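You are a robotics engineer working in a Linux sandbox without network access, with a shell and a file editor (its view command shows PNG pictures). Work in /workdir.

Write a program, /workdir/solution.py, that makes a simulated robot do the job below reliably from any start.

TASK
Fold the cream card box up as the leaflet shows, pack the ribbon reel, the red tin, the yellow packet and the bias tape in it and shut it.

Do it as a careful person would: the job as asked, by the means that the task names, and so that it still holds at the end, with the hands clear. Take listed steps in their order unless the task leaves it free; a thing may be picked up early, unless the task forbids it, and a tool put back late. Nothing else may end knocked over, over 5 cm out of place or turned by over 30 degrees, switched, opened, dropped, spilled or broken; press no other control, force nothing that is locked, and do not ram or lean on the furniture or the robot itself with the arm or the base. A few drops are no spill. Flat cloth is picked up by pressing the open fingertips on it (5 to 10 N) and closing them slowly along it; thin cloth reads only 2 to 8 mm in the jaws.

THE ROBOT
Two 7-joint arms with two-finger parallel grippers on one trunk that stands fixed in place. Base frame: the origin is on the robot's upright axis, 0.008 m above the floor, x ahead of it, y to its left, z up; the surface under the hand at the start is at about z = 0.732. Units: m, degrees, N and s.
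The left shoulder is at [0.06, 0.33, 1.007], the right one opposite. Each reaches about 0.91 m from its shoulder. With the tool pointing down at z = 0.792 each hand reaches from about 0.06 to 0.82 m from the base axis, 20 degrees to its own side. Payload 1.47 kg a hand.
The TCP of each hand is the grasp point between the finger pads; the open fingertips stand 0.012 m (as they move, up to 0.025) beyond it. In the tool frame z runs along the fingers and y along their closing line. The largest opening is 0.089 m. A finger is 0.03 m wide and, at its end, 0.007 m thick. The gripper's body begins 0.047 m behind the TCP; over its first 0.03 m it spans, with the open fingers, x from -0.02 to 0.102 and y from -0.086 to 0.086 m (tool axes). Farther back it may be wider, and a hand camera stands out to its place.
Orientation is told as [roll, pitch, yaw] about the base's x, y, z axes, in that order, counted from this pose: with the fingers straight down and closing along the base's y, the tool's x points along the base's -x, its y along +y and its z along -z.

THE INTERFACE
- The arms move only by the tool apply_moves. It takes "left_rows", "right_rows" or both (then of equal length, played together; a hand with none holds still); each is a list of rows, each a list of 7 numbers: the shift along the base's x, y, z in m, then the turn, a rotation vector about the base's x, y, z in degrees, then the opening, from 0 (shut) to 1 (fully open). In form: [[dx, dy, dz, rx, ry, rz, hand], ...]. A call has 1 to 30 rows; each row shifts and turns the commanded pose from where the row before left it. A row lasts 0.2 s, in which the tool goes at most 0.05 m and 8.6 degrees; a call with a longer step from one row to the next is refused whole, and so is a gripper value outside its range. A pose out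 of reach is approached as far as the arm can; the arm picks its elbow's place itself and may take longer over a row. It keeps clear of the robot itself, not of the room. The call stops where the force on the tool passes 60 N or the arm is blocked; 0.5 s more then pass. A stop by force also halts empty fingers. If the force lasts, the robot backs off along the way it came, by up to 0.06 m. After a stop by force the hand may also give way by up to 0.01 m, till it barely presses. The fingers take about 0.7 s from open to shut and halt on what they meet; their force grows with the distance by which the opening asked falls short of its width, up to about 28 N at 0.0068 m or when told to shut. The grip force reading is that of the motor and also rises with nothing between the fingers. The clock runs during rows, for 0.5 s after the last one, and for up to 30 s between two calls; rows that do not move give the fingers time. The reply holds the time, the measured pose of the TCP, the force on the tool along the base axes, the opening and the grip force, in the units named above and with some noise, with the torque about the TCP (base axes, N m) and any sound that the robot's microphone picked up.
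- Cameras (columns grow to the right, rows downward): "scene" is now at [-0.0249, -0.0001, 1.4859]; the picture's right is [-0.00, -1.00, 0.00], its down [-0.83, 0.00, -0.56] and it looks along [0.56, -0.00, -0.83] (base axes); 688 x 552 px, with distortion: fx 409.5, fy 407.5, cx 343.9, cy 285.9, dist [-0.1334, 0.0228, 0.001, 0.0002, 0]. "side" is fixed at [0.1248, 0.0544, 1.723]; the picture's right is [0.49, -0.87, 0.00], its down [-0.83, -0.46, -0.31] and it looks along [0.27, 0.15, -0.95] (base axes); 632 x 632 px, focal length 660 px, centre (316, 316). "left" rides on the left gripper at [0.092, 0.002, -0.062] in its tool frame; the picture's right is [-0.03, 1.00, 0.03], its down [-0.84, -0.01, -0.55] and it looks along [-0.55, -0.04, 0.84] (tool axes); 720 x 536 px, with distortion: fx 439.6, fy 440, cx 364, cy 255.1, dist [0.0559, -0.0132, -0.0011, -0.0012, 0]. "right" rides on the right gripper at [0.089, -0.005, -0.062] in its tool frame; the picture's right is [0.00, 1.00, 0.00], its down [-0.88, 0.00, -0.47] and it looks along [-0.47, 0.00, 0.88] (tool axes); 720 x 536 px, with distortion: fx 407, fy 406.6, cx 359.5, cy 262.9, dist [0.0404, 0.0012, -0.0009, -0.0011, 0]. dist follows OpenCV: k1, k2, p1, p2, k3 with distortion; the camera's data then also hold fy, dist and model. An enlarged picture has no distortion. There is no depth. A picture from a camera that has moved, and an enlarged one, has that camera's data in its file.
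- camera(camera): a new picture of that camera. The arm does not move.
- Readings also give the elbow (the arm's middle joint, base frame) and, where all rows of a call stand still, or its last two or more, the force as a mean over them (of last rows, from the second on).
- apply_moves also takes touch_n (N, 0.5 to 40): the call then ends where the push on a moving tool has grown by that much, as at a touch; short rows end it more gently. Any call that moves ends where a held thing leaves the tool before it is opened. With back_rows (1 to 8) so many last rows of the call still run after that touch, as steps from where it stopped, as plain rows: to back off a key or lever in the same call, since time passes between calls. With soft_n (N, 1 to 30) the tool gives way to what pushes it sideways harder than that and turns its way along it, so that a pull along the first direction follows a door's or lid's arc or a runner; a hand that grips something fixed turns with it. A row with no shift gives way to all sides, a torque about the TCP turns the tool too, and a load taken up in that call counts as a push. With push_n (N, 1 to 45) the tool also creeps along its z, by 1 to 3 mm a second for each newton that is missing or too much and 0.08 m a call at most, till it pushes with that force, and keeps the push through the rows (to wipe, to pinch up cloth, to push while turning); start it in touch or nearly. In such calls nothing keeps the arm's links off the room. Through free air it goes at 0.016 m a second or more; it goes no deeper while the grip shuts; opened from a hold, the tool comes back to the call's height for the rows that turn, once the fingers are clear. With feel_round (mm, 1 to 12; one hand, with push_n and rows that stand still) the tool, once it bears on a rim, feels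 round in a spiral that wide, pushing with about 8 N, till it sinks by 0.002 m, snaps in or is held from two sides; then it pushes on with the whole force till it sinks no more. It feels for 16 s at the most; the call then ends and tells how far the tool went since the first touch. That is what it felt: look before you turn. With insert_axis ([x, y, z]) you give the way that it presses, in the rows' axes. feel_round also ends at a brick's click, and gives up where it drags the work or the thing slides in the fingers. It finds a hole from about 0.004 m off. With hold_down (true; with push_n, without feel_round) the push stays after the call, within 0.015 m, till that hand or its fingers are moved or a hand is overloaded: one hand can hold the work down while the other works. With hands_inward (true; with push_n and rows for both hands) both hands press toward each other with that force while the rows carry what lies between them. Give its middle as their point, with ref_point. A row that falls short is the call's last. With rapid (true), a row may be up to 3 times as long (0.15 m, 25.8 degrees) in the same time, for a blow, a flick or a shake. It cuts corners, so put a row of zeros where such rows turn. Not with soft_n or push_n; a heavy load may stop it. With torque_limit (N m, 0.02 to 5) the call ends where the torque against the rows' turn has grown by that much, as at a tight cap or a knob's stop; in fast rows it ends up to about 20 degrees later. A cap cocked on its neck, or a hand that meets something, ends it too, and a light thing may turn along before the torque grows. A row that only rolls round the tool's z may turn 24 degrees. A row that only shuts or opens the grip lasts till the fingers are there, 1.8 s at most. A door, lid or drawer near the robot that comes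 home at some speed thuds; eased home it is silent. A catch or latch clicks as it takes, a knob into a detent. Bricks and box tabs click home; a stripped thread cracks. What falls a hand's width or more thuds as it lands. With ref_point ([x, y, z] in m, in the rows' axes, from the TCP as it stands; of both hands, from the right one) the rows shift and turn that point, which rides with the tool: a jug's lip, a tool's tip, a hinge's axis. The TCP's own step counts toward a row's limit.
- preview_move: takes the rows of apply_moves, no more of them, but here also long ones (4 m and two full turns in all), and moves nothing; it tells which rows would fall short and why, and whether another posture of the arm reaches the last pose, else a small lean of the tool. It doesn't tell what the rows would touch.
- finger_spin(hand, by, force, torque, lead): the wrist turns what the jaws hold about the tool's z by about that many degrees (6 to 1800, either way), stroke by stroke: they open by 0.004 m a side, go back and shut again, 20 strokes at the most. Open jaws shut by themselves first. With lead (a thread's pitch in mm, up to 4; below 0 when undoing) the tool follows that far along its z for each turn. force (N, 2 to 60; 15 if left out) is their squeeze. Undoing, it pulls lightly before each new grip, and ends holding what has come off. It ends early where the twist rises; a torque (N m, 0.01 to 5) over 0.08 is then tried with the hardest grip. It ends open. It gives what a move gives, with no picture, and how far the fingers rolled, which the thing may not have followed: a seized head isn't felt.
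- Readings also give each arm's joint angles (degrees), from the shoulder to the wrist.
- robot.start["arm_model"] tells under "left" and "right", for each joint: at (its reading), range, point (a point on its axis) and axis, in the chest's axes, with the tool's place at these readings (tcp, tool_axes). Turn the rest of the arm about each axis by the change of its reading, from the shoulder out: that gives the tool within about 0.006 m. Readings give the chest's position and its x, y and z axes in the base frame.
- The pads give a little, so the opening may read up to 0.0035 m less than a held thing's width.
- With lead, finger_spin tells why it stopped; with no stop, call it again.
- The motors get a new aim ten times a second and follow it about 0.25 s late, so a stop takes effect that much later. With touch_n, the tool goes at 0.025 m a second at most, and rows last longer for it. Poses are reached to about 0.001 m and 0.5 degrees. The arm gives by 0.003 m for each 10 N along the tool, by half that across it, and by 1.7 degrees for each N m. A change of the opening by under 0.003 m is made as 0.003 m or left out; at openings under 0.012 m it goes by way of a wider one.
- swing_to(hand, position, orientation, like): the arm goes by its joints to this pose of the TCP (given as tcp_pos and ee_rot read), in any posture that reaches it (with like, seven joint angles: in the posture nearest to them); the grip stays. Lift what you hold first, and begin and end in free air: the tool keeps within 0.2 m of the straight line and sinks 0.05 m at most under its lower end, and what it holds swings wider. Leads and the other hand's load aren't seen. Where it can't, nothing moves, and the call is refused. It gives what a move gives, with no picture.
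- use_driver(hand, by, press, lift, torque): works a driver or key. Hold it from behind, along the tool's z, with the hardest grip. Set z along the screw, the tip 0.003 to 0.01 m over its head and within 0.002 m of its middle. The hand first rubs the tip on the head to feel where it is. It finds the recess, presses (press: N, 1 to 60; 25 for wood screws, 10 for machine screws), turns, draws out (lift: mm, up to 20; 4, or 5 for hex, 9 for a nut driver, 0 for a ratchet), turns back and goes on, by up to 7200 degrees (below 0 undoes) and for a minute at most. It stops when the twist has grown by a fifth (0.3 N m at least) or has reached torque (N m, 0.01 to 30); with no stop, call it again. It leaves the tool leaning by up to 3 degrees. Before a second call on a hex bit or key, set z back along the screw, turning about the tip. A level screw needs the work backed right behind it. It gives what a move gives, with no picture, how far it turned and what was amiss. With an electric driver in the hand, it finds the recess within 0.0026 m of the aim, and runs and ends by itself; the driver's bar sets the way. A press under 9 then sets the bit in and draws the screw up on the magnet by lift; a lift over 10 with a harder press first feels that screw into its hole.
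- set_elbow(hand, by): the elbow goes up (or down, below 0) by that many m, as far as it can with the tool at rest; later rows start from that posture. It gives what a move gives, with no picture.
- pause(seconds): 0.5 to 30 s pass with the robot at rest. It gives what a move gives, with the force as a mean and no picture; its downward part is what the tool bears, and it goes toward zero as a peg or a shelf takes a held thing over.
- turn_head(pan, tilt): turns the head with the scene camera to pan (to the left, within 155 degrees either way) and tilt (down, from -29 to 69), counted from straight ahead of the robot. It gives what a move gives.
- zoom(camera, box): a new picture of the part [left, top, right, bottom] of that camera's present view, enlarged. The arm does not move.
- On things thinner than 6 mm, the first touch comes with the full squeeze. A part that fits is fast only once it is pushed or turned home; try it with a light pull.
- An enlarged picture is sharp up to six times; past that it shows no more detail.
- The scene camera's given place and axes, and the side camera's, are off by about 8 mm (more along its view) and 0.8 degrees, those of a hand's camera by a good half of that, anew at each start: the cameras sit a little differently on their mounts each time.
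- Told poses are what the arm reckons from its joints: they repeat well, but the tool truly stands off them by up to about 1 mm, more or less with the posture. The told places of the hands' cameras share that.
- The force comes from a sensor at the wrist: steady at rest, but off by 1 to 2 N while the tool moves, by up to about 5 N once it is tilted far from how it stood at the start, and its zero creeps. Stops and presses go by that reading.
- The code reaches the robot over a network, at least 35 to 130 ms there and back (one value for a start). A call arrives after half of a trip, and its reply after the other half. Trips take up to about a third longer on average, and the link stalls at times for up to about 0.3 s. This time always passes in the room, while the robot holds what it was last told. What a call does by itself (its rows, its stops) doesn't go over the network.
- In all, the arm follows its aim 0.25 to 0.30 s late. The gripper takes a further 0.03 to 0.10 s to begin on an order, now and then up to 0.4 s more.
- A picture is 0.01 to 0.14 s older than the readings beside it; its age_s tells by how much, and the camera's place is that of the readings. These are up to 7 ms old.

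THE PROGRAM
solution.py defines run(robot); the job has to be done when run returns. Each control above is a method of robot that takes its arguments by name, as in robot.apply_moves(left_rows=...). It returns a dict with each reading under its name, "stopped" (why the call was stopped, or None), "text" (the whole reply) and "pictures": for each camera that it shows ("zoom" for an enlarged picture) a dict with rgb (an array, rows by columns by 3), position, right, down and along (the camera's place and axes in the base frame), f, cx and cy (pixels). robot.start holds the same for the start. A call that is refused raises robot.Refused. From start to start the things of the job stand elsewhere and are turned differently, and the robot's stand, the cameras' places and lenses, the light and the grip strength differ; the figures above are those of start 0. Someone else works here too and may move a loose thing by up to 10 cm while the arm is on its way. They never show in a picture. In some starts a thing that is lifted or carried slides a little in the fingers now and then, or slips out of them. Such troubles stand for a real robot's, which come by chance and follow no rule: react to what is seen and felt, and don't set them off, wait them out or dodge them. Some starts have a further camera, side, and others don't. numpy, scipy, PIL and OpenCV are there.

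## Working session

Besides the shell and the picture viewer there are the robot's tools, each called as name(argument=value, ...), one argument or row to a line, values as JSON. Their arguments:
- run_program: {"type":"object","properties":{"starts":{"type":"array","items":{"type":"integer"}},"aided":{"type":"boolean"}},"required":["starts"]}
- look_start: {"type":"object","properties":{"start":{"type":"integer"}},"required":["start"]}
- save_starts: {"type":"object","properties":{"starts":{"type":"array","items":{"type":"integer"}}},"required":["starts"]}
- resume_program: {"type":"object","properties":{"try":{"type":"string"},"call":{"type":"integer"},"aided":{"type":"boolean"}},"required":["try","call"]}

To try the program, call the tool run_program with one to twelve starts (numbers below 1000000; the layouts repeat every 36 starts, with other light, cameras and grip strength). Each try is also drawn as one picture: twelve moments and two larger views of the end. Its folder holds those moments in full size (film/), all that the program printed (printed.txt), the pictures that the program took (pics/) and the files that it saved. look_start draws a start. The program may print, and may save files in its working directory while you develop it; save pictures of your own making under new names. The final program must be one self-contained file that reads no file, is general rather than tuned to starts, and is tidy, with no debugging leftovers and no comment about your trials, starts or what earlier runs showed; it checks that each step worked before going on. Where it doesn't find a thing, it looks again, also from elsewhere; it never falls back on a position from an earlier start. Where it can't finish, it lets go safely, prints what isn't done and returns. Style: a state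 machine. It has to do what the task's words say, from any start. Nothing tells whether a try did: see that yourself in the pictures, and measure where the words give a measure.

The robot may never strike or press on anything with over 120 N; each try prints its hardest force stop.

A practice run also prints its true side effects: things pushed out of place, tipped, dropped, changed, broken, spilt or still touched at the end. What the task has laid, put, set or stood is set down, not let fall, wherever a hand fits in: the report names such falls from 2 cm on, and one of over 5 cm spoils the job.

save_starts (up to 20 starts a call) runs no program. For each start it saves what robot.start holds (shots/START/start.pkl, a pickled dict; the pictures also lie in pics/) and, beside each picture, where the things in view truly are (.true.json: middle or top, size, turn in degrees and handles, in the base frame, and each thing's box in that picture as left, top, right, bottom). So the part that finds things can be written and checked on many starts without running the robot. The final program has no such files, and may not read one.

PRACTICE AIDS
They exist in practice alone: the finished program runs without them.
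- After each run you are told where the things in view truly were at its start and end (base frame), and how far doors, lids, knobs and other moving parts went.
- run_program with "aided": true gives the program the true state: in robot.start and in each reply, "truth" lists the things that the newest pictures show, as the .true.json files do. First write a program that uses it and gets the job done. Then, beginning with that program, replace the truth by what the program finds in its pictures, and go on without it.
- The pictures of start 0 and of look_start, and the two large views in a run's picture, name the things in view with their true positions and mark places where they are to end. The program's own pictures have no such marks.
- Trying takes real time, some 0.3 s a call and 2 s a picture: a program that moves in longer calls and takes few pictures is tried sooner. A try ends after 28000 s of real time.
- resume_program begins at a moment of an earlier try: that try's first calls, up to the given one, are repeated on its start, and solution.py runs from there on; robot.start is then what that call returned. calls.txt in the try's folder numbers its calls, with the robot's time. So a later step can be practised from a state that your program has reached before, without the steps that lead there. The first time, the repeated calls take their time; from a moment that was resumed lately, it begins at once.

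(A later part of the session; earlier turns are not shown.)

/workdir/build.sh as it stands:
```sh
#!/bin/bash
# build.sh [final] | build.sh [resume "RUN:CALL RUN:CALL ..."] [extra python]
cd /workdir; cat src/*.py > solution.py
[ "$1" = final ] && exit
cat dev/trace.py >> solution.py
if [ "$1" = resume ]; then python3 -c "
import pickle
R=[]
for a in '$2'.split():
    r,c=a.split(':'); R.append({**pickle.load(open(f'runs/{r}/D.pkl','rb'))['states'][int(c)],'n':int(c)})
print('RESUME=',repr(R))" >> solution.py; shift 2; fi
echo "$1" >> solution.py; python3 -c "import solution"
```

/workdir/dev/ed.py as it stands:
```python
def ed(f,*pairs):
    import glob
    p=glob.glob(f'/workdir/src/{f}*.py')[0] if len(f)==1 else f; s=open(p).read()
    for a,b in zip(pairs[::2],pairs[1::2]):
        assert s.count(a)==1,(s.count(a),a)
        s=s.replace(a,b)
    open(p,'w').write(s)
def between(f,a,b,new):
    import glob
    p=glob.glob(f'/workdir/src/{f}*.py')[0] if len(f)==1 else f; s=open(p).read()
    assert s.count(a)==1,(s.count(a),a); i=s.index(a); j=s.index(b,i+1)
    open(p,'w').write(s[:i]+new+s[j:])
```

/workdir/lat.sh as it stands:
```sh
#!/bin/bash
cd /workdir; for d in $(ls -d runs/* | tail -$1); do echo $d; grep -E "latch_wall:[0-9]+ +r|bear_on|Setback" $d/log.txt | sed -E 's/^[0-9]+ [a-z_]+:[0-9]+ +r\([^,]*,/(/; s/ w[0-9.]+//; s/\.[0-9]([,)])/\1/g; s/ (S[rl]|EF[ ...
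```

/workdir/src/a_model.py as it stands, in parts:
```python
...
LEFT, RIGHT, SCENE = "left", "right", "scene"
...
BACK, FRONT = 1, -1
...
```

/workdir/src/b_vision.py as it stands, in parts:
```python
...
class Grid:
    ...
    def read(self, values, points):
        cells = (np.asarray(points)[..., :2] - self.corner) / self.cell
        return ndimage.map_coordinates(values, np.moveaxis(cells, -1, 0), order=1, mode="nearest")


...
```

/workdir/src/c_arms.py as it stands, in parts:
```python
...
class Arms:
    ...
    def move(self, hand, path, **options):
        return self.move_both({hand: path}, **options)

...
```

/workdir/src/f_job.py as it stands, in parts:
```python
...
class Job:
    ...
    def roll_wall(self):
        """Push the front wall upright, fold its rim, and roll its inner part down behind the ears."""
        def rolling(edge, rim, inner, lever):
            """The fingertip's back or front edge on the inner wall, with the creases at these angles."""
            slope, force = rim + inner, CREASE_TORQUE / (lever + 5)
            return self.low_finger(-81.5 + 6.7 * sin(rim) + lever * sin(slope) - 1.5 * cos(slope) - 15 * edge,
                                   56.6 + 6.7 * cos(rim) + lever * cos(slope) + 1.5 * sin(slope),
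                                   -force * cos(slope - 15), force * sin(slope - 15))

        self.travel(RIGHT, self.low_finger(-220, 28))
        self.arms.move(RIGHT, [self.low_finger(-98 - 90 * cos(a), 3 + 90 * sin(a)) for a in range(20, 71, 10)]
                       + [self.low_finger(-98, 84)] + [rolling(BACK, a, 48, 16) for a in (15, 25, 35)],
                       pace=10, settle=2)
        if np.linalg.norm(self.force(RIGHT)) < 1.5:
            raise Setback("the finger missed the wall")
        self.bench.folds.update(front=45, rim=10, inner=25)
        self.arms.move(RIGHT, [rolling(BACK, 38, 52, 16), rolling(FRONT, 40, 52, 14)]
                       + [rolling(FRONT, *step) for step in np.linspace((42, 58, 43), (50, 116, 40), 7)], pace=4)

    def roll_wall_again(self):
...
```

resume_program(
  try="079_start67",
  call=125,
  aided=true,
)

```text
start 67: the program ran to its end; ended at 315 s after 14 calls; force stops 0; side effects: none; picture: runs/082_start67/film.png
truly, at the start (base frame, m): cream card box middle [0.474, 0.109, 0.739], turned 11.0 degrees; ribbon reel middle [0.457, -0.121, 0.748], turned 83.0 degrees; cream card box inside top [0.474, 0.111, 0.741], turned 11.0 degrees; red tin middle [0.577, -0.229, 0.747], turned -110.0 degrees; yellow packet middle [0.48, -0.236, 0.747], turned -163.0 degrees; bias tape middle [0.345, -0.244, 0.747], turned -7.0 degrees; cream card box back wall middle [0.453, 0.215, 0.739], turned to -0.0 degrees (shut 90.0, open 0.0); cream card box left side middle [0.363, 0.087, 0.739], turned to -0.0 degrees (shut 90.0, open 0.0); cream card box left back ear middle [0.342, 0.192, 0.739], turned to 0.0 degrees (shut 90.0, open 0.0); cream card box front wall middle [0.496, 0.003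, 0.739], turned to -0.0 degrees (shut 90.0, open 0.0); cream card box right side middle [0.585, 0.132, 0.739], turned to -0.0 degrees (shut 90.0, open 0.0); cream card box left front ear middle [0.385, -0.018, 0.739], turned to -0.0 degrees (shut 90.0, open 0.0); cream card box right back ear middle [0.564, 0.237, 0.739], turned to 0.0 degrees (shut 90.0, open 0.0); cream card box wall top middle [0.501, -0.026, 0.739], turned to -0.0 degrees (shut 90.0, open 0.0); cream card box lid middle [0.432, 0.316, 0.739], turned to -0.0 degrees (shut 90.0, open 0.0); cream card box right front ear middle [0.606, 0.026, 0.739], turned to -0.0 degrees (shut 90.0, open 0.0)
truly, at the end (base frame, m): cream card box middle [0.474, 0.109, 0.739], turned 11.0 degrees; ribbon reel middle [0.422, -0.172, 0.748], turned 83.0 degrees; cream card box inside top [0.473, 0.111, 0.741], turned 11.0 degrees; red tin middle [0.577, -0.229, 0.747], turned -110.0 degrees; yellow packet middle [0.48, -0.236, 0.747], turned -163.0 degrees; bias tape middle [0.345, -0.244, 0.747], turned -7.0 degrees; cream card box wall top middle [0.489, 0.032, 0.793], turned to 85.3 degrees (shut 90.0, open 0.0); cream card box inner wall middle [0.488, 0.036, 0.767], turned to 93.9 degrees (shut 90.0, open 0.0); cream card box front wall middle [0.49, 0.029, 0.766], turned to 89.5 degrees (shut 90.0, open 0.0); cream card box right front ear middle [0.545, 0.043, 0.765], turned to 89.6 degrees (shut 90.0, open 0.0); cream card box right side middle [0.558, 0.126, 0.766], turned to 90.7 degrees (shut 90.0, open 0.0); cream card box left front ear middle [0.433, 0.021, 0.765], turned to 89.6 degrees (shut 90.0, open 0.0); cream card box left side middle [0.389, 0.092, 0.766], turned to 90.5 degrees (shut 90.0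, open 0.0); cream card box lid middle [0.432, 0.316, 0.739], turned to -0.0 degrees (shut 90.0, open 0.0); cream card box right back ear middle [0.514, 0.196, 0.765], turned to 91.0 degrees (shut 90.0, open 0.0); cream card box left back ear middle [0.402, 0.174, 0.765], turned to 90.6 degrees (shut 90.0, open 0.0)
truly, parts that move: cream card box back wall turns from 90 (shut) to 0 (open) degrees: -0 at the start, -0 to -0 on the way, 0 at the end; cream card box left side turns from 90 (shut) to 0 (open) degrees: -0 at the start, -0 to 150.7 on the way, 90.5 at the end; cream card box left back ear turns from 90 (shut) to 0 (open) degrees: 0 at the start, -44.1 to 170.8 on the way, 90.6 at the end; cream card box front wall turns from 90 (shut) to 0 (open) degrees: -0 at the start, -0 to 90.7 on the way, 89.5 at the end; cream card box right side turns from 90 (shut) to 0 (open) degrees: -0 at the start, -0 to 152 on the way, 90.7 at the end; cream card box left front ear turns from 90 (shut) to 0 (open) degrees: -0 at the start, -44.1 to 172 on the way, 89.6 at the end; cream card box right back ear turns from 90 (shut) to 0 (open) degrees: 0 at the start, -48.2 to 172 on the way, 91 at the end; cream card box wall top turns from 90 (shut) to 0 (open) degrees: -0 at the start, -0.4 to 86 on the way, 85.3 at the end
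```

resume_program(
  try="079_start68",
  call=142,
  aided=true,
)

```text
start 68: the program ran to its end; ended at 347 s after 17 calls; force stops 0; side effects: none; picture: runs/083_start68/film.png
truly, at the start (base frame, m): cream card box middle [0.481, 0.097, 0.741], turned 9.0 degrees; ribbon reel middle [0.625, -0.047, 0.749], turned -126.0 degrees; cream card box inside top [0.48, 0.099, 0.742], turned 9.0 degrees; red tin middle [0.541, -0.151, 0.748], turned 27.0 degrees; yellow packet middle [0.776, -0.068, 0.748], turned 22.0 degrees; bias tape middle [0.633, -0.142, 0.749], turned -101.0 degrees; cream card box back wall middle [0.464, 0.204, 0.741], turned to -0.0 degrees (shut 90.0, open 0.0); cream card box left back ear middle [0.353, 0.187, 0.741], turned to 0.0 degrees (shut 90.0, open 0.0); cream card box inner wall middle [0.506, -0.068, 0.741], turned to -0.0 degrees (shut 90.0, open 0.0); cream card box left side middle [0.369, 0.08, 0.741], turned to -0.0 degrees (shut 90.0, open 0.0); cream card box lid middle [0.449, 0.306, 0.741], turned to 0.0 degrees (shut 90.0, open 0.0); cream card box wall top middle [0.502, -0.039, 0.741], turned to -0.0 degrees (shut 90.0, open 0.0); cream card box right back ear middle [0.576, 0.221, 0.741], turned to 0.0 degrees (shut 90.0, open 0.0); cream card box left lid wing middle [0.347, 0.294, 0.741], turned to 0.0 degrees (shut 90.0, open 0.0); cream card box right side middle [0.593, 0.114, 0.741], turned to -0.0 degrees (shut 90.0, open 0.0); cream card box left front ear middle [0.385, -0.026, 0.741], turned to -0.0 degrees (shut 90.0, open 0.0)
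truly, at the end (base frame, m): cream card box middle [0.484, 0.098, 0.741], turned 9.0 degrees; ribbon reel middle [0.695, -0.217, 0.749], turned -125.0 degrees; cream card box inside top [0.484, 0.099, 0.742], turned 9.0 degrees; yellow packet middle [0.776, -0.068, 0.748], turned 22.0 degrees; bias tape middle [0.633, -0.142, 0.749], turned -101.0 degrees; cream card box wall top middle [0.496, 0.02, 0.794], turned to 87.6 degrees (shut 90.0, open 0.0); cream card box inner wall middle [0.495, 0.024, 0.768], turned to 91.6 degrees (shut 90.0, open 0.0); cream card box front wall middle [0.497, 0.017, 0.768], turned to 89.5 degrees (shut 90.0, open 0.0); cream card box right front ear middle [0.553, 0.029, 0.768], turned to 89.6 degrees (shut 90.0, open 0.0); cream card box left front ear middle [0.439, 0.012, 0.768], turned to 89.6 degrees (shut 90.0, open 0.0); cream card box right side middle [0.57, 0.111, 0.768], turned to 89.1 degrees (shut 90.0, open 0.0); cream card box left side middle [0.398, 0.085, 0.768], turned to 89.1 degrees (shut 90.0, open 0.0); cream card box lid middle [0.453, 0.307, 0.741], turned to -0.0 degrees (shut 90.0, open 0.0); cream card box right back ear middle [0.531, 0.178, 0.768], turned to 102.1 degrees (shut 90.0, open 0.0); cream card box left back ear middle [0.416, 0.166, 0.768], turned to 90.9 degrees (shut 90.0, open 0.0); cream card box back wall middle [0.468, 0.205, 0.741], turned to -0.0 degrees (shut 90.0, open 0.0)
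truly, parts that move: cream card box back wall turns from 90 (shut) to 0 (open) degrees: -0 at the start, -0 to -0 on the way, -0 at the end; cream card box left back ear turns from 90 (shut) to 0 (open) degrees: 0 at the start, 0 to 90.9 on the way, 90.9 at the end; cream card box inner wall turns from 90 (shut) to 0 (open) degrees: -0 at the start, -0 to 109.4 on the way, 91.6 at the end; cream card box left side turns from 90 (shut) to 0 (open) degrees: -0 at the start, -0 to 89.1 on the way, 89.1 at the end; cream card box lid turns from 90 (shut) to 0 (open) degrees: 0 at the start, 0 to 0 on the way, -0 at the end; cream card box wall top turns from 90 (shut) to 0 (open) degrees: -0 at the start, -0 to 87.9 on the way, 87.6 at the end; cream card box right back ear turns from 90 (shut) to 0 (open) degrees: 0 at the start, 0 to 102.2 on the way, 102.1 at the end; cream card box left lid wing turns from 90 (shut) to 0 (open) degrees: 0 at the start, 0 to 0 on the way, 0 at the end
```

resume_program(
  try="079_start62",
  call=139,
  aided=true,
)

```text
start 62: the program ran to its end; ended at 350 s after 14 calls; force stops 0; side effects: none; picture: runs/084_start62/film.png
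truly, at the start (base frame, m): cream card box middle [0.54, 0.165, 0.741], turned -4.0 degrees; ribbon reel middle [0.541, -0.118, 0.75], turned 85.0 degrees; cream card box inside top [0.54, 0.166, 0.742], turned -4.0 degrees; red tin middle [0.773, -0.149, 0.749], turned 110.0 degrees; yellow packet middle [0.65, -0.126, 0.749], turned -8.0 degrees; bias tape middle [0.649, -0.03, 0.749], turned -177.0 degrees; cream card box left side middle [0.427, 0.173, 0.741], turned to -0.0 degrees (shut 90.0, open 0.0); cream card box left front ear middle [0.419, 0.065, 0.741], turned to -0.0 degrees (shut 90.0, open 0.0); cream card box inner wall middle [0.528, -0.002, 0.741], turned to -0.0 degrees (shut 90.0, open 0.0); cream card box left back ear middle [0.435, 0.28, 0.741], turned to 0.0 degrees (shut 90.0, open 0.0); cream card box front wall middle [0.532, 0.057, 0.741], turned to -0.0 degrees (shut 90.0, open 0.0); cream card box wall top middle [0.53, 0.027, 0.741], turned to -0.0 degrees (shut 90.0, open 0.0); cream card box back wall middle [0.548, 0.273, 0.741], turned to -0.0 degrees (shut 90.0, open 0.0); cream card box right side middle [0.653, 0.157, 0.741], turned to -0.0 degrees (shut 90.0, open 0.0); cream card box left lid wing middle [0.453, 0.386, 0.741], turned to 0.0 degrees (shut 90.0, open 0.0); cream card box right front ear middle [0.645, 0.049, 0.741], turned to -0.0 degrees (shut 90.0, open 0.0)
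truly, at the end (base frame, m): cream card box middle [0.511, 0.151, 0.741], turned 0.0 degrees; ribbon reel middle [0.541, -0.118, 0.75], turned 85.0 degrees; cream card box inside top [0.511, 0.153, 0.742], turned 0.0 degrees; red tin middle [0.773, -0.149, 0.749], turned 110.0 degrees; yellow packet middle [0.65, -0.126, 0.749], turned -8.0 degrees; bias tape middle [0.586, -0.204, 0.749], turned 104.0 degrees; cream card box wall top middle [0.51, 0.072, 0.794], turned to 87.1 degrees (shut 90.0, open 0.0); cream card box inner wall middle [0.51, 0.076, 0.768], turned to 92.1 degrees (shut 90.0, open 0.0); cream card box front wall middle [0.51, 0.069, 0.768], turned to 89.5 degrees (shut 90.0, open 0.0); cream card box right front ear middle [0.568, 0.072, 0.768], turned to 89.6 degrees (shut 90.0, open 0.0); cream card box right side middle [0.597, 0.151, 0.768], turned to 89.1 degrees (shut 90.0, open 0.0); cream card box left front ear middle [0.453, 0.073, 0.768], turned to 89.6 degrees (shut 90.0, open 0.0); cream card box left side middle [0.424, 0.151, 0.768], turned to 89.1 degrees (shut 90.0, open 0.0); cream card box lid middle [0.511, 0.362, 0.741], turned to -0.0 degrees (shut 90.0, open 0.0); cream card box right back ear middle [0.568, 0.228, 0.768], turned to 91.6 degrees (shut 90.0, open 0.0); cream card box left back ear middle [0.453, 0.228, 0.768], turned to 91.6 degrees (shut 90.0, open 0.0)
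truly, parts that move: cream card box left side turns from 90 (shut) to 0 (open) degrees: -0 at the start, -0 to 148.6 on the way, 89.1 at the end; cream card box left front ear turns from 90 (shut) to 0 (open) degrees: -0 at the start, -35.4 to 172 on the way, 89.6 at the end; cream card box inner wall turns from 90 (shut) to 0 (open) degrees: -0 at the start, -0 to 111.1 on the way, 92.1 at the end; cream card box left back ear turns from 90 (shut) to 0 (open) degrees: 0 at the start, -35.3 to 172 on the way, 91.6 at the end; cream card box front wall turns from 90 (shut) to 0 (open) degrees: -0 at the start, -0 to 90.5 on the way, 89.5 at the end; cream card box wall top turns from 90 (shut) to 0 (open) degrees: -0 at the start, -0 to 87.8 on the way, 87.1 at the end; cream card box back wall turns from 90 (shut) to 0 (open) degrees: -0 at the start, -0 to -0 on the way, -0 at the end; cream card box right side turns from 90 (shut) to 0 (open) degrees: -0 at the start, -0 to 147.6 on the way, 89.1 at the end
```

```bash
cd /workdir && ./lat.sh 4
```

```text
runs/081_start66
(-52,51) F(2,22,4) F=84 T=15 I=118 box(-8,-6,5,0)|(-53,44) F(-2,21,8) F=86 T=12 I=124|(-66,34) F(-4,10,10) F=91 T=43 I=127|(-66,28) F(-0,12,32) T=71 I=103|(-71,30) F(2,9,3) T=69 I=111|(-71,27) F(-2,8,32) T=86 I=94 ok|(-67,29) F(0,0,-0) box(-8,-5,5,0) !!stopped in row 7 (right hand): the held thing left the tool; the commanded pose is now the measured one|(-57,95) F(0,0,0) box(-3,-5,4,0)|
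runs/082_start67
(-61,45) F(3,13,0) T=40 I=129|(-63,39) F(-1,11,4) T=50 I=125|(-65,34) F(-0,11,9) T=58 I=121|(-65,30) F(-2,11,38) T=86 I=94 ok|(-58,93) F(0,-0,-0)|
runs/083_start68
(-64,45) F(2,9,0) I=109|(-64,39) F(-3,9,5)|(-64,35) F(-4,10,13) T=73 I=107|(-64,31) F(-2,12,38) T=88 I=92 ok|(-64,33) F(-0,0,1) !!stopped in row 9 (right hand): the held thing left the tool; the commanded pose is now the measured one|(-56,94) F(0,-0,0)|
runs/084_start62
(-67,44) F(1,6,1) I=111|(-66,38) F(-1,8,3)|(-66,35) F(-3,10,11) T=71 I=109|(-66,31) F(-2,10,36) T=88 I=93 ok|(-55,93) F(-0,0,0) box(0,-1,0,0)|
```

```bash
cd /workdir && for f in runs/07[569]_*/log.txt runs/081*/log.txt; do echo -n "$(echo $f | sed -E 's/runs.0(..)_start([0-9]+).*/\1_\2/') $(sed -n '1,/== inner_wall/p' $f | grep -oE "box\([^)]*\)" | tail -1 | cut -d, -f2) "; grep -m3 -E "roll_wall:[0-9]+ +r" $f | sed -E 's/^[0-9]+ [a-z_]+:[0-9]+ +r\([^,]*,/(/; s/ w[0-9.]+//; s/\.[0-9]([,)])/\1/g; s/ (S[rl]|EF[rl]|EB[rl])=[0-9]+//g; s/ box\([^)]*\)//; s/ F\([^,]*,/(/' | tr '\n' '|' | cut -c1-150; done | grep .
```

```text
75_10 0.7 (-78,88)(-0,5) F=90 T=13 I=45|(-43,51)(5,2) F=86 T=28 I=107|(-56,46)(3,1) F=90 I=130|
75_11 0.5 (-78,88)(-0,4) F=90 T=14 I=48|(-45,49)(4,0) F=87 T=25 I=116|(-55,46)(5,0) F=90 I=132|
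75_2 -0.2 (-80,89)(-2,4) F=91 T=17 I=45|(-46,50)(4,1) F=87 T=33 I=109|(-56,46)(3,0) F=90 I=127|
75_4 -1.2 (-81,87)(-2,4) F=91 T=20 I=42|(-44,50)(5,1) F=85 T=57 I=82|(-55,47)(4,0) F=88 I=102|
75_5 -1.4 (-81,89)(-2,5) F=91 T=17 I=44|(-46,50)(3,1) F=87 T=55 I=88|(-56,46)(3,1) F=89 I=108|
75_6 -0.6 (-80,88)(-2,5) F=90 T=16 I=46|(-46,49)(3,1) F=87 T=31 I=111|(-56,45)(3,1) F=90 I=128|
75_8 -1.3 (-81,87)(-3,5) F=91 T=22 I=43|(-45,50)(3,1) F=86 T=67 I=76|(-56,45)(3,0) F=89 I=97|
75_9 -0.5 (-81,88)(-3,5) F=91 T=18 I=44|(-45,51)(3,1) F=86 T=36 I=102|(-56,47)(2,1) F=90 I=123|
76_49 -0.4 (-80,87)(-2,5) F=91 T=17 I=44|(-44,49)(4,1) F=86 T=54 I=88|(-56,45)(3,1) F=89 T=52 I=111|
76_50 -6.6 (-81,87)(-2,4) F=91 T=23 I=48|(-43,50)(7,3) F=83 T=27 I=105|(-47,48)(14,3) F=85 T=20 I=116|
76_52 0.8 (-80,87)(-2,6) F=90 T=18 I=45|(-45,48)(4,2) F=87 T=58 I=86|(-55,45)(3,2) F=89 I=106|
76_53 -0.8 (-82,89)(-3,4) F=91 T=19 I=40|(-46,51)(4,1) F=86 T=59 I=80|(-58,46)(3,1) F=89 I=103|
76_54 0.7 (-79,89)(-0,5) F=90 T=14 I=46|(-45,50)(5,1) F=87 T=28 I=114|(-55,47)(6,0) F=90 I=131|
76_55 0.5 (-81,88)(-3,4) F=91 T=18 I=43|(-45,50)(3,1) F=86 T=61 I=81|(-56,45)(2,0) F=89 I=102|
76_56 -0.2 (-81,88)(-2,5) F=91 T=20 I=43|(-46,49)(3,1) F=87 T=61 I=83|(-56,45)(3,0) F=89 I=102|
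76_57 -0.9 (-80,87)(-2,5) F=91 T=18 I=47|(-44,49)(5,2) F=86 T=31 I=108|(-57,45)(4,1) F=90 I=128|
76_59 0.1 (-81,88)(-2,4) F=91 T=20 I=43|(-46,49)(4,0) F=88 T=59 I=85|(-55,46)(5,0) I=100|
76_60 -1.0 (-79,87)(-2,4) F=91 T=20 I=45|(-42,50)(5,2) F=84 T=38 I=98|(-48,48)(11,1) F=87 T=26 I=117|
79_121 0.4 (-81,87)(-3,5) F=90 T=22 I=41|(-45,49)(3,1) F=87 T=64 I=80|(-56,45)(3,0) F=89 I=98|
79_50 -1.2 (-82,87)(-3,5) F=91 T=18 I=46|(-43,51)(6,3) F=84 T=32 I=104|(-48,48)(12,2) F=87 T=22 I=120|
79_61 0.0 (-81,88)(-3,5) F=91 T=22 I=42|(-46,48)(3,1) F=88 T=61 I=83|(-56,45)(3,1) I=101|
79_62 -0.5 (-80,87)(-2,4) F=90 T=24 I=43|(-47,48)(3,1) F=87 T=69 I=78|(-57,45)(3,1) I=95|
79_63 0.4 (-81,89)(-2,5) F=91 T=18 I=40|(-46,50)(4,1) F=87 T=62 I=80|(-57,45)(3,1) F=89 I=100|
79_64 0.4 (-81,87)(-2,6) F=91 T=18 I=44|(-47,48)(2,2) F=87 T=62 I=84|(-57,45)(3,1) F=89 I=102|
79_65 0.4 (-80,87)(-2,5) F=90 T=16 I=45|(-46,48)(3,1) F=87 T=33 I=110|(-56,45)(3,1) F=90 I=127|
79_66 -1.2 (-81,87)(-2,5) F=91 T=16 I=48|(-45,49)(5,1) F=86 T=26 I=112|(-56,45)(5,1) F=90 I=132|
79_67 -0.3 (-80,87)(-3,4) F=90 T=17 I=46|(-43,50)(5,1) F=85 T=35 I=102|(-48,48)(10,1) F=88 T=23 I=122|
79_68 -0.5 (-81,87)(-4,4) F=91 T=23 I=41|(-45,50)(4,1) F=87 T=70 I=73|(-55,46)(3,0) F=88 I=93|
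79_70 -1.4 (-81,88)(-1,5) F=90 T=13 I=46|(-44,50)(5,1) F=86 T=27 I=111|(-55,46)(5,1) F=90 I=131|
79_71 0.2 (-81,88)(-2,5) F=91 T=19 I=46|(-46,49)(4,1) F=87 T=54 I=91|(-57,45)(3,1) F=89 T=52 I=112|
81_66 -1.3 (-81,87)(-2,4) F=91 T=15 I=48|(-44,52)(5,3) F=82 T=21 I=107|(-48,50)(11,5) T=18 I=112|
```

```bash
cd /workdir && python3 - <<'E'
exec(open('/workdir/dev/ed.py').read())
ed('f','np.linspace((42, 58, 43), (50, 116, 40), 7)','np.linspace((42, 58, 38), (50, 116, 35), 7)')
E
sed -i 's/latch_wall:\[0-9\]+ +r|bear_on/roll_wall:|latch_wall:[0-9]+ +r|bear_on/; s/click\/ok\//click\/ok\/; s\/!!stopped.*\/STOP\//' lat.sh; ./build.sh resume "079_start66:147 079_start50:156 079_start67:125 076_start60:167 075_start10:155 079_start62:139 079_start68:142" "ONCE(); STOP='place_tray'"
```

```text
(no output)
```

resume_program(
  try="079_start66",
  call=147,
  aided=true,
)

```text
start 66: the program ran to its end; ended at 352 s after 11 calls; force stops 0; side effects: notions box is still touched; notions box inner is still touched; picture: runs/085_start66/film.png
truly, at the start (base frame, m): cream card box middle [0.515, 0.163, 0.738], turned 31.0 degrees; ribbon reel middle [0.65, -0.173, 0.746], turned 179.0 degrees; cream card box inside top [0.514, 0.164, 0.739], turned 31.0 degrees; red tin middle [0.511, -0.152, 0.745], turned 54.0 degrees; yellow packet middle [0.583, -0.066, 0.745], turned -35.0 degrees; bias tape middle [0.725, -0.116, 0.745], turned -21.0 degrees; cream card box left back ear middle [0.363, 0.195, 0.738], turned to 0.0 degrees (shut 90.0, open 0.0); cream card box back wall middle [0.459, 0.255, 0.738], turned to -0.0 degrees (shut 90.0, open 0.0); cream card box left side middle [0.419, 0.103, 0.738], turned to -0.0 degrees (shut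 90.0, open 0.0); cream card box inner wall middle [0.603, 0.02, 0.738], turned to -0.0 degrees (shut 90.0, open 0.0); cream card box left lid wing middle [0.316, 0.292, 0.738], turned to 0.0 degrees (shut 90.0, open 0.0); cream card box lid middle [0.405, 0.343, 0.738], turned to 0.0 degrees (shut 90.0, open 0.0); cream card box wall top middle [0.587, 0.045, 0.738], turned to -0.0 degrees (shut 90.0, open 0.0); cream card box right back ear middle [0.555, 0.313, 0.738], turned to 0.0 degrees (shut 90.0, open 0.0); cream card box left front ear middle [0.475, 0.012, 0.738], turned to -0.0 degrees (shut 90.0, open 0.0); cream card box right side middle [0.612, 0.222, 0.738], turned to -0.0 degrees (shut 90.0, open 0.0)
truly, at the end (base frame, m): cream card box middle [0.503, 0.145, 0.738], turned 5.0 degrees; ribbon reel middle [0.65, -0.173, 0.746], turned 179.0 degrees; cream card box inside top [0.503, 0.146, 0.739], turned 5.0 degrees; yellow packet middle [0.571, -0.216, 0.745], turned -77.0 degrees; bias tape middle [0.725, -0.116, 0.745], turned -21.0 degrees; cream card box inner wall middle [0.509, 0.077, 0.773], turned to 132.7 degrees (shut 90.0, open 0.0); cream card box front wall middle [0.51, 0.064, 0.764], turned to 90.3 degrees (shut 90.0, open 0.0); cream card box wall top middle [0.51, 0.065, 0.794], turned to 24.4 degrees (shut 90.0, open 0.0); cream card box right front ear middle [0.567, 0.072, 0.764], turned to 89.8 degrees (shut 90.0, open 0.0); cream card box left back ear middle [0.44, 0.214, 0.764], turned to 98.5 degrees (shut 90.0, open 0.0); cream card box back wall middle [0.494, 0.253, 0.738], turned to 0.0 degrees (shut 90.0, open 0.0); cream card box right back ear middle [0.554, 0.227, 0.764], turned to 91.6 degrees (shut 90.0,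 open 0.0); cream card box right side middle [0.59, 0.152, 0.764], turned to 90.1 degrees (shut 90.0, open 0.0); cream card box left front ear middle [0.453, 0.062, 0.764], turned to 89.8 degrees (shut 90.0, open 0.0); cream card box left side middle [0.417, 0.138, 0.764], turned to 90.0 degrees (shut 90.0, open 0.0); cream card box lid middle [0.486, 0.355, 0.738], turned to -0.0 degrees (shut 90.0, open 0.0)
truly, parts that move: cream card box left back ear turns from 90 (shut) to 0 (open) degrees: 0 at the start, 0 to 98.5 on the way, 98.5 at the end; cream card box back wall turns from 90 (shut) to 0 (open) degrees: -0 at the start, -0 to -0 on the way, 0 at the end; cream card box left side turns from 90 (shut) to 0 (open) degrees: -0 at the start, -0 to 90 on the way, 90 at the end; cream card box inner wall turns from 90 (shut) to 0 (open) degrees: -0 at the start, -0 to 132.7 on the way, 132.7 at the end; cream card box left lid wing turns from 90 (shut) to 0 (open) degrees: 0 at the start, 0 to 0 on the way, 0 at the end; cream card box lid turns from 90 (shut) to 0 (open) degrees: 0 at the start, 0 to 0 on the way, -0 at the end; cream card box wall top turns from 90 (shut) to 0 (open) degrees: -0 at the start, -0 to 25.2 on the way, 24.4 at the end; cream card box right back ear turns from 90 (shut) to 0 (open) degrees: 0 at the start, 0 to 91.6 on the way, 91.6 at the end
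```

resume_program(
  try="079_start67",
  call=125,
  aided=true,
)

```text
start 67: the program ran to its end; ended at 313 s after 13 calls; force stops 0; side effects: none; picture: runs/086_start67/film.png
truly, at the start (base frame, m): cream card box middle [0.474, 0.109, 0.739], turned 11.0 degrees; ribbon reel middle [0.457, -0.121, 0.748], turned 83.0 degrees; cream card box inside top [0.474, 0.111, 0.741], turned 11.0 degrees; red tin middle [0.577, -0.229, 0.747], turned -110.0 degrees; yellow packet middle [0.48, -0.236, 0.747], turned -163.0 degrees; bias tape middle [0.345, -0.244, 0.747], turned -7.0 degrees; cream card box back wall middle [0.453, 0.215, 0.739], turned to -0.0 degrees (shut 90.0, open 0.0); cream card box left side middle [0.363, 0.087, 0.739], turned to -0.0 degrees (shut 90.0, open 0.0); cream card box left back ear middle [0.342, 0.192, 0.739], turned to 0.0 degrees (shut 90.0, open 0.0); cream card box front wall middle [0.496, 0.003, 0.739], turned to -0.0 degrees (shut 90.0, open 0.0); cream card box right side middle [0.585, 0.132, 0.739], turned to -0.0 degrees (shut 90.0, open 0.0); cream card box left front ear middle [0.385, -0.018, 0.739], turned to -0.0 degrees (shut 90.0, open 0.0); cream card box right back ear middle [0.564, 0.237, 0.739], turned to 0.0 degrees (shut 90.0, open 0.0); cream card box wall top middle [0.501, -0.026, 0.739], turned to -0.0 degrees (shut 90.0, open 0.0); cream card box lid middle [0.432, 0.316, 0.739], turned to -0.0 degrees (shut 90.0, open 0.0); cream card box right front ear middle [0.606, 0.026, 0.739], turned to -0.0 degrees (shut 90.0, open 0.0)
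truly, at the end (base frame, m): cream card box middle [0.474, 0.109, 0.739], turned 11.0 degrees; ribbon reel middle [0.422, -0.172, 0.748], turned 83.0 degrees; cream card box inside top [0.473, 0.111, 0.741], turned 11.0 degrees; red tin middle [0.577, -0.229, 0.747], turned -110.0 degrees; yellow packet middle [0.48, -0.236, 0.747], turned -163.0 degrees; bias tape middle [0.345, -0.244, 0.747], turned -7.0 degrees; cream card box wall top middle [0.489, 0.032, 0.793], turned to 84.2 degrees (shut 90.0, open 0.0); cream card box inner wall middle [0.488, 0.036, 0.767], turned to 95.0 degrees (shut 90.0, open 0.0); cream card box front wall middle [0.49, 0.029, 0.766], turned to 89.5 degrees (shut 90.0, open 0.0); cream card box right front ear middle [0.545, 0.043, 0.765], turned to 89.6 degrees (shut 90.0, open 0.0); cream card box right side middle [0.558, 0.126, 0.766], turned to 91.1 degrees (shut 90.0, open 0.0); cream card box left front ear middle [0.433, 0.021, 0.766], turned to 89.6 degrees (shut 90.0, open 0.0); cream card box left side middle [0.389, 0.092, 0.766], turned to 90.2 degrees (shut 90.0, open 0.0); cream card box lid middle [0.432, 0.316, 0.739], turned to -0.0 degrees (shut 90.0, open 0.0); cream card box right back ear middle [0.514, 0.196, 0.765], turned to 91.0 degrees (shut 90.0, open 0.0); cream card box left back ear middle [0.402, 0.174, 0.766], turned to 90.6 degrees (shut 90.0, open 0.0)
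truly, parts that move: cream card box back wall turns from 90 (shut) to 0 (open) degrees: -0 at the start, -0 to -0 on the way, 0 at the end; cream card box left side turns from 90 (shut) to 0 (open) degrees: -0 at the start, -0 to 90.9 on the way, 90.2 at the end; cream card box left back ear turns from 90 (shut) to 0 (open) degrees: 0 at the start, 0 to 90.6 on the way, 90.6 at the end; cream card box front wall turns from 90 (shut) to 0 (open) degrees: -0 at the start, -0 to 90.7 on the way, 89.5 at the end; cream card box right side turns from 90 (shut) to 0 (open) degrees: -0 at the start, -0 to 91.1 on the way, 91.1 at the end; cream card box left front ear turns from 90 (shut) to 0 (open) degrees: -0 at the start, -0 to 91.4 on the way, 89.6 at the end; cream card box right back ear turns from 90 (shut) to 0 (open) degrees: 0 at the start, 0 to 91 on the way, 91 at the end; cream card box wall top turns from 90 (shut) to 0 (open) degrees: -0 at the start, -0 to 85.4 on the way, 84.2 at the end
```

resume_program(
  try="079_start68",
  call=142,
  aided=true,
)

```text
start 68: the program ran to its end; ended at 345 s after 16 calls; force stops 0; side effects: none; picture: runs/087_start68/film.png
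truly, at the start (base frame, m): cream card box middle [0.481, 0.097, 0.741], turned 9.0 degrees; ribbon reel middle [0.625, -0.047, 0.749], turned -126.0 degrees; cream card box inside top [0.48, 0.099, 0.742], turned 9.0 degrees; red tin middle [0.541, -0.151, 0.748], turned 27.0 degrees; yellow packet middle [0.776, -0.068, 0.748], turned 22.0 degrees; bias tape middle [0.633, -0.142, 0.749], turned -101.0 degrees; cream card box back wall middle [0.464, 0.204, 0.741], turned to -0.0 degrees (shut 90.0, open 0.0); cream card box left back ear middle [0.353, 0.187, 0.741], turned to 0.0 degrees (shut 90.0, open 0.0); cream card box inner wall middle [0.506, -0.068, 0.741], turned to -0.0 degrees (shut 90.0, open 0.0); cream card box left side middle [0.369, 0.08, 0.741], turned to -0.0 degrees (shut 90.0, open 0.0); cream card box lid middle [0.449, 0.306, 0.741], turned to 0.0 degrees (shut 90.0, open 0.0); cream card box wall top middle [0.502, -0.039, 0.741], turned to -0.0 degrees (shut 90.0, open 0.0); cream card box right back ear middle [0.576, 0.221, 0.741], turned to 0.0 degrees (shut 90.0, open 0.0); cream card box left lid wing middle [0.347, 0.294, 0.741], turned to 0.0 degrees (shut 90.0, open 0.0); cream card box right side middle [0.593, 0.114, 0.741], turned to -0.0 degrees (shut 90.0, open 0.0); cream card box left front ear middle [0.385, -0.026, 0.741], turned to -0.0 degrees (shut 90.0, open 0.0)
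truly, at the end (base frame, m): cream card box middle [0.484, 0.097, 0.741], turned 9.0 degrees; ribbon reel middle [0.695, -0.217, 0.749], turned -125.0 degrees; cream card box inside top [0.484, 0.099, 0.742], turned 9.0 degrees; yellow packet middle [0.776, -0.068, 0.748], turned 22.0 degrees; bias tape middle [0.633, -0.142, 0.749], turned -101.0 degrees; cream card box wall top middle [0.496, 0.019, 0.794], turned to 88.8 degrees (shut 90.0, open 0.0); cream card box inner wall middle [0.496, 0.023, 0.768], turned to 90.4 degrees (shut 90.0, open 0.0); cream card box front wall middle [0.497, 0.016, 0.768], turned to 89.5 degrees (shut 90.0, open 0.0); cream card box right front ear middle [0.553, 0.028, 0.768], turned to 89.6 degrees (shut 90.0, open 0.0); cream card box right side middle [0.57, 0.11, 0.768], turned to 89.2 degrees (shut 90.0, open 0.0); cream card box left front ear middle [0.439, 0.011, 0.768], turned to 89.6 degrees (shut 90.0, open 0.0); cream card box left side middle [0.399, 0.084, 0.768], turned to 89.2 degrees (shut 90.0, open 0.0); cream card box right back ear middle [0.531, 0.177, 0.768], turned to 102.1 degrees (shut 90.0, open 0.0); cream card box lid middle [0.452, 0.306, 0.741], turned to -0.0 degrees (shut 90.0, open 0.0); cream card box left back ear middle [0.416, 0.165, 0.768], turned to 90.9 degrees (shut 90.0, open 0.0); cream card box back wall middle [0.468, 0.204, 0.741], turned to -0.0 degrees (shut 90.0, open 0.0)
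truly, parts that move: cream card box back wall turns from 90 (shut) to 0 (open) degrees: -0 at the start, -0 to -0 on the way, -0 at the end; cream card box left back ear turns from 90 (shut) to 0 (open) degrees: 0 at the start, 0 to 90.9 on the way, 90.9 at the end; cream card box inner wall turns from 90 (shut) to 0 (open) degrees: -0 at the start, -0 to 110.5 on the way, 90.4 at the end; cream card box left side turns from 90 (shut) to 0 (open) degrees: -0 at the start, -0 to 89.2 on the way, 89.2 at the end; cream card box lid turns from 90 (shut) to 0 (open) degrees: 0 at the start, 0 to 0 on the way, -0 at the end; cream card box wall top turns from 90 (shut) to 0 (open) degrees: -0 at the start, -0 to 89.6 on the way, 88.8 at the end; cream card box right back ear turns from 90 (shut) to 0 (open) degrees: 0 at the start, 0 to 102.2 on the way, 102.1 at the end; cream card box left lid wing turns from 90 (shut) to 0 (open) degrees: 0 at the start, 0 to 0 on the way, 0 at the end
```

```bash
cd /workdir && ./lat.sh 3
```

```text
runs/085_start66
(-82,87) F(-2,-2,4) F=91 T=15 I=48|(-51,54) F(-0,9,5) F=81 T=22 I=106|(-52,51) F(0,20,7) T=17 I=112 box(-7,-5,5,0)|(-52,45) F(-5,20,11) F=83 T=15 I=115|(-53,37) F(-5,24,13) F=86 T=12 I=122|(-56,25) F(0,20,27) F=90 T=25 I=132 box(-6,-7,5,0) STOP|Setback in rolling the inner wall into its slots: the move was stopped: stopped in row 24 (right hand): the arm was blocked; the commanded pose is now the 
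runs/086_start67
(-80,86) F(-3,-3,4) F=90 T=19 I=46|(-49,54) F(0,11,3) F=86 T=28 I=111|(-59,47) F(2,14,1) F=91 T=33 I=132|(-61,40) F(-3,12,6) T=42 I=128|(-64,35) F(-1,12,12) T=53 I=124|(-65,30) F(1,12,36) T=85 I=95 ok|(-57,94) F(0,-0,-0)|
runs/087_start68
(-81,87) F(-3,-3,5) F=91 T=22 I=41|(-56,50) F(1,4,0) F=88 T=67 I=95|(-64,46) F(0,8,2) T=70 I=110|(-64,40) F(-6,8,7)|(-64,36) F(-7,10,15) T=78 I=102|(-64,31) F(-2,12,38) T=90 I=90 ok|(-65,34) F(0,-0,-0) box(-0,-1,0,0) STOP|(-56,95) F(0,-0,-0)|
```

```bash
cd /workdir && python3 - <<'E'
exec(open('/workdir/dev/ed.py').read())
ed('f','''        self.arms.move(RIGHT, [rolling(BACK, 38, 52, 16), rolling(FRONT, 40, 52, 14)]
                       + [rolling(FRONT, *step) for step in np.linspace((42, 58, 38), (50, 116, 35), 7)], pace=4)
''','''        # The finger keeps sliding toward the free edge, so that its drag holds the front wall upright.
        steps = (40, 52, 14), (42, 58, 30), (43, 67, 35), (44, 76, 40), (46, 85, 44), (47, 96, 45), (50, 116, 42)
        self.arms.move(RIGHT, [rolling(BACK, 38, 52, 16)] + [rolling(FRONT, *step) for step in steps], pace=4)
''')
E
./build.sh resume "079_start66:147 079_start50:156 079_start67:125 076_start60:167 075_start10:155 079_start62:139 079_start68:142" "ONCE(); STOP='place_tray'"
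```

```text
(no output)
```

resume_program(
  try="079_start66",
  call=147,
  aided=true,
)

```text
start 66: the program ran to its end; ended at 375 s after 19 calls; force stops 0; side effects: none; picture: runs/088_start66/film.png
truly, at the start (base frame, m): cream card box middle [0.515, 0.163, 0.738], turned 31.0 degrees; ribbon reel middle [0.65, -0.173, 0.746], turned 179.0 degrees; cream card box inside top [0.514, 0.164, 0.739], turned 31.0 degrees; red tin middle [0.511, -0.152, 0.745], turned 54.0 degrees; yellow packet middle [0.583, -0.066, 0.745], turned -35.0 degrees; bias tape middle [0.725, -0.116, 0.745], turned -21.0 degrees; cream card box left back ear middle [0.363, 0.195, 0.738], turned to 0.0 degrees (shut 90.0, open 0.0); cream card box back wall middle [0.459, 0.255, 0.738], turned to -0.0 degrees (shut 90.0, open 0.0); cream card box left side middle [0.419, 0.103, 0.738], turned to -0.0 degrees (shut 90.0, open 0.0); cream card box inner wall middle [0.603, 0.02, 0.738], turned to -0.0 degrees (shut 90.0, open 0.0); cream card box left lid wing middle [0.316, 0.292, 0.738], turned to 0.0 degrees (shut 90.0, open 0.0); cream card box lid middle [0.405, 0.343, 0.738], turned to 0.0 degrees (shut 90.0, open 0.0); cream card box wall top middle [0.587, 0.045, 0.738], turned to -0.0 degrees (shut 90.0, open 0.0); cream card box right back ear middle [0.555, 0.313, 0.738], turned to 0.0 degrees (shut 90.0, open 0.0); cream card box left front ear middle [0.475, 0.012, 0.738], turned to -0.0 degrees (shut 90.0, open 0.0); cream card box right side middle [0.612, 0.222, 0.738], turned to -0.0 degrees (shut 90.0, open 0.0)
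truly, at the end (base frame, m): cream card box middle [0.514, 0.151, 0.738], turned 5.0 degrees; ribbon reel middle [0.65, -0.173, 0.746], turned 179.0 degrees; cream card box inside top [0.514, 0.153, 0.739], turned 5.0 degrees; yellow packet middle [0.571, -0.216, 0.745], turned -77.0 degrees; bias tape middle [0.725, -0.116, 0.745], turned -21.0 degrees; cream card box wall top middle [0.52, 0.073, 0.791], turned to 84.6 degrees (shut 90.0, open 0.0); cream card box inner wall middle [0.52, 0.077, 0.765], turned to 94.6 degrees (shut 90.0, open 0.0); cream card box front wall middle [0.521, 0.069, 0.764], turned to 89.5 degrees (shut 90.0, open 0.0); cream card box right front ear middle [0.578, 0.077, 0.764], turned to 89.6 degrees (shut 90.0, open 0.0); cream card box left front ear middle [0.463, 0.068, 0.764], turned to 89.6 degrees (shut 90.0, open 0.0); cream card box right side middle [0.6, 0.158, 0.764], turned to 89.9 degrees (shut 90.0, open 0.0); cream card box left side middle [0.428, 0.144, 0.764], turned to 89.9 degrees (shut 90.0, open 0.0); cream card box lid middle [0.497, 0.362, 0.738], turned to 0.0 degrees (shut 90.0, open 0.0); cream card box right back ear middle [0.565, 0.233, 0.764], turned to 91.6 degrees (shut 90.0, open 0.0); cream card box left back ear middle [0.451, 0.22, 0.764], turned to 98.4 degrees (shut 90.0, open 0.0); cream card box right lid wing middle [0.599, 0.373, 0.738], turned to 0.0 degrees (shut 90.0, open 0.0)
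truly, parts that move: cream card box left back ear turns from 90 (shut) to 0 (open) degrees: 0 at the start, 0 to 98.5 on the way, 98.4 at the end; cream card box back wall turns from 90 (shut) to 0 (open) degrees: -0 at the start, -0 to 0.1 on the way, -0 at the end; cream card box left side turns from 90 (shut) to 0 (open) degrees: -0 at the start, -0 to 89.9 on the way, 89.9 at the end; cream card box inner wall turns from 90 (shut) to 0 (open) degrees: -0 at the start, -0 to 131.2 on the way, 94.6 at the end; cream card box left lid wing turns from 90 (shut) to 0 (open) degrees: 0 at the start, 0 to 0 on the way, 0 at the end; cream card box lid turns from 90 (shut) to 0 (open) degrees: 0 at the start, 0 to 0 on the way, 0 at the end; cream card box wall top turns from 90 (shut) to 0 (open) degrees: -0 at the start, -0 to 85.8 on the way, 84.6 at the end; cream card box right back ear turns from 90 (shut) to 0 (open) degrees: 0 at the start, 0 to 91.6 on the way, 91.6 at the end
```

resume_program(
  try="079_start67",
  call=125,
  aided=true,
)

```text
start 67: the program ran to its end; ended at 306 s after 11 calls; force stops 0; side effects: notions box is still touched; notions box inner is still touched; notions box left side is still touched; picture: runs/089_start67/film.png
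truly, at the start (base frame, m): cream card box middle [0.474, 0.109, 0.739], turned 11.0 degrees; ribbon reel middle [0.457, -0.121, 0.748], turned 83.0 degrees; cream card box inside top [0.474, 0.111, 0.741], turned 11.0 degrees; red tin middle [0.577, -0.229, 0.747], turned -110.0 degrees; yellow packet middle [0.48, -0.236, 0.747], turned -163.0 degrees; bias tape middle [0.345, -0.244, 0.747], turned -7.0 degrees; cream card box back wall middle [0.453, 0.215, 0.739], turned to -0.0 degrees (shut 90.0, open 0.0); cream card box left side middle [0.363, 0.087, 0.739], turned to -0.0 degrees (shut 90.0, open 0.0); cream card box left back ear middle [0.342, 0.192, 0.739], turned to 0.0 degrees (shut 90.0, open 0.0); cream card box front wall middle [0.496, 0.003, 0.739], turned to -0.0 degrees (shut 90.0, open 0.0); cream card box right side middle [0.585, 0.132, 0.739], turned to -0.0 degrees (shut 90.0, open 0.0); cream card box left front ear middle [0.385, -0.018, 0.739], turned to -0.0 degrees (shut 90.0, open 0.0); cream card box right back ear middle [0.564, 0.237, 0.739], turned to 0.0 degrees (shut 90.0, open 0.0); cream card box wall top middle [0.501, -0.026, 0.739], turned to -0.0 degrees (shut 90.0, open 0.0); cream card box lid middle [0.432, 0.316, 0.739], turned to -0.0 degrees (shut 90.0, open 0.0); cream card box right front ear middle [0.606, 0.026, 0.739], turned to -0.0 degrees (shut 90.0, open 0.0)
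truly, at the end (base frame, m): cream card box middle [0.474, 0.109, 0.739], turned 11.0 degrees; ribbon reel middle [0.422, -0.172, 0.748], turned 83.0 degrees; cream card box inside top [0.473, 0.11, 0.741], turned 11.0 degrees; red tin middle [0.577, -0.229, 0.747], turned -110.0 degrees; yellow packet middle [0.48, -0.236, 0.747], turned -163.0 degrees; bias tape middle [0.345, -0.244, 0.747], turned -7.0 degrees; cream card box inner wall middle [0.487, 0.041, 0.768], turned to 83.3 degrees (shut 90.0, open 0.0); cream card box wall top middle [0.489, 0.031, 0.793], turned to 82.8 degrees (shut 90.0, open 0.0); cream card box front wall middle [0.49, 0.028, 0.766], turned to 88.8 degrees (shut 90.0, open 0.0); cream card box right front ear middle [0.545, 0.043, 0.766], turned to 89.5 degrees (shut 90.0, open 0.0); cream card box right back ear middle [0.514, 0.196, 0.766], turned to 91.0 degrees (shut 90.0, open 0.0); cream card box back wall middle [0.452, 0.215, 0.739], turned to 0.0 degrees (shut 90.0, open 0.0); cream card box left back ear middle [0.402, 0.174, 0.766], turned to 90.6 degrees (shut 90.0, open 0.0); cream card box right side middle [0.558, 0.126, 0.766], turned to 89.7 degrees (shut 90.0, open 0.0); cream card box left front ear middle [0.433, 0.02, 0.766], turned to 89.5 degrees (shut 90.0, open 0.0); cream card box left side middle [0.388, 0.091, 0.766], turned to 88.8 degrees (shut 90.0, open 0.0)
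truly, parts that move: cream card box back wall turns from 90 (shut) to 0 (open) degrees: -0 at the start, -0 to -0 on the way, 0 at the end; cream card box left side turns from 90 (shut) to 0 (open) degrees: -0 at the start, -0 to 89.6 on the way, 88.8 at the end; cream card box left back ear turns from 90 (shut) to 0 (open) degrees: 0 at the start, 0 to 90.6 on the way, 90.6 at the end; cream card box front wall turns from 90 (shut) to 0 (open) degrees: -0 at the start, -0 to 90.5 on the way, 88.8 at the end; cream card box right side turns from 90 (shut) to 0 (open) degrees: -0 at the start, -0 to 89.7 on the way, 89.7 at the end; cream card box left front ear turns from 90 (shut) to 0 (open) degrees: -0 at the start, -0 to 91.4 on the way, 89.5 at the end; cream card box right back ear turns from 90 (shut) to 0 (open) degrees: 0 at the start, 0 to 91 on the way, 91 at the end; cream card box wall top turns from 90 (shut) to 0 (open) degrees: -0 at the start, -0 to 85 on the way, 82.8 at the end
```

resume_program(
  try="079_start68",
  call=142,
  aided=true,
)

```text
start 68: the program ran to its end; ended at 334 s after 11 calls; force stops 0; side effects: notions box is still touched; notions box inner is still touched; notions box left side is still touched; picture: runs/090_start68/film.png
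truly, at the start (base frame, m): cream card box middle [0.481, 0.097, 0.741], turned 9.0 degrees; ribbon reel middle [0.625, -0.047, 0.749], turned -126.0 degrees; cream card box inside top [0.48, 0.099, 0.742], turned 9.0 degrees; red tin middle [0.541, -0.151, 0.748], turned 27.0 degrees; yellow packet middle [0.776, -0.068, 0.748], turned 22.0 degrees; bias tape middle [0.633, -0.142, 0.749], turned -101.0 degrees; cream card box back wall middle [0.464, 0.204, 0.741], turned to -0.0 degrees (shut 90.0, open 0.0); cream card box left back ear middle [0.353, 0.187, 0.741], turned to 0.0 degrees (shut 90.0, open 0.0); cream card box inner wall middle [0.506, -0.068, 0.741], turned to -0.0 degrees (shut 90.0, open 0.0); cream card box left side middle [0.369, 0.08, 0.741], turned to -0.0 degrees (shut 90.0, open 0.0); cream card box lid middle [0.449, 0.306, 0.741], turned to 0.0 degrees (shut 90.0, open 0.0); cream card box wall top middle [0.502, -0.039, 0.741], turned to -0.0 degrees (shut 90.0, open 0.0); cream card box right back ear middle [0.576, 0.221, 0.741], turned to 0.0 degrees (shut 90.0, open 0.0); cream card box left lid wing middle [0.347, 0.294, 0.741], turned to 0.0 degrees (shut 90.0, open 0.0); cream card box right side middle [0.593, 0.114, 0.741], turned to -0.0 degrees (shut 90.0, open 0.0); cream card box left front ear middle [0.385, -0.026, 0.741], turned to -0.0 degrees (shut 90.0, open 0.0)
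truly, at the end (base frame, m): cream card box middle [0.483, 0.093, 0.741], turned 8.0 degrees; ribbon reel middle [0.695, -0.217, 0.749], turned -125.0 degrees; cream card box inside top [0.483, 0.095, 0.742], turned 8.0 degrees; yellow packet middle [0.776, -0.068, 0.748], turned 22.0 degrees; bias tape middle [0.633, -0.142, 0.749], turned -101.0 degrees; cream card box inner wall middle [0.492, 0.027, 0.769], turned to 69.6 degrees (shut 90.0, open 0.0); cream card box wall top middle [0.494, 0.015, 0.794], turned to 90.9 degrees (shut 90.0, open 0.0); cream card box front wall middle [0.494, 0.012, 0.768], turned to 88.8 degrees (shut 90.0, open 0.0); cream card box right front ear middle [0.551, 0.023, 0.768], turned to 89.5 degrees (shut 90.0, open 0.0); cream card box left back ear middle [0.415, 0.162, 0.768], turned to 90.8 degrees (shut 90.0, open 0.0); cream card box back wall middle [0.468, 0.2, 0.741], turned to 0.0 degrees (shut 90.0, open 0.0); cream card box right back ear middle [0.531, 0.173, 0.768], turned to 102.1 degrees (shut 90.0, open 0.0); cream card box right side middle [0.569, 0.105, 0.768], turned to 89.4 degrees (shut 90.0, open 0.0); cream card box left front ear middle [0.437, 0.008, 0.768], turned to 89.6 degrees (shut 90.0, open 0.0); cream card box left side middle [0.397, 0.081, 0.768], turned to 89.2 degrees (shut 90.0, open 0.0); cream card box lid middle [0.454, 0.302, 0.741], turned to -0.0 degrees (shut 90.0, open 0.0)
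truly, parts that move: cream card box back wall turns from 90 (shut) to 0 (open) degrees: -0 at the start, -0 to -0 on the way, 0 at the end; cream card box left back ear turns from 90 (shut) to 0 (open) degrees: 0 at the start, 0 to 90.9 on the way, 90.8 at the end; cream card box inner wall turns from 90 (shut) to 0 (open) degrees: -0 at the start, -0 to 71.5 on the way, 69.6 at the end; cream card box left side turns from 90 (shut) to 0 (open) degrees: -0 at the start, -0 to 89.4 on the way, 89.2 at the end; cream card box lid turns from 90 (shut) to 0 (open) degrees: 0 at the start, 0 to 0 on the way, -0 at the end; cream card box wall top turns from 90 (shut) to 0 (open) degrees: -0 at the start, -0 to 92.5 on the way, 90.9 at the end; cream card box right back ear turns from 90 (shut) to 0 (open) degrees: 0 at the start, 0 to 102.2 on the way, 102.1 at the end; cream card box left lid wing turns from 90 (shut) to 0 (open) degrees: 0 at the start, 0 to 0 on the way, 0 at the end
```

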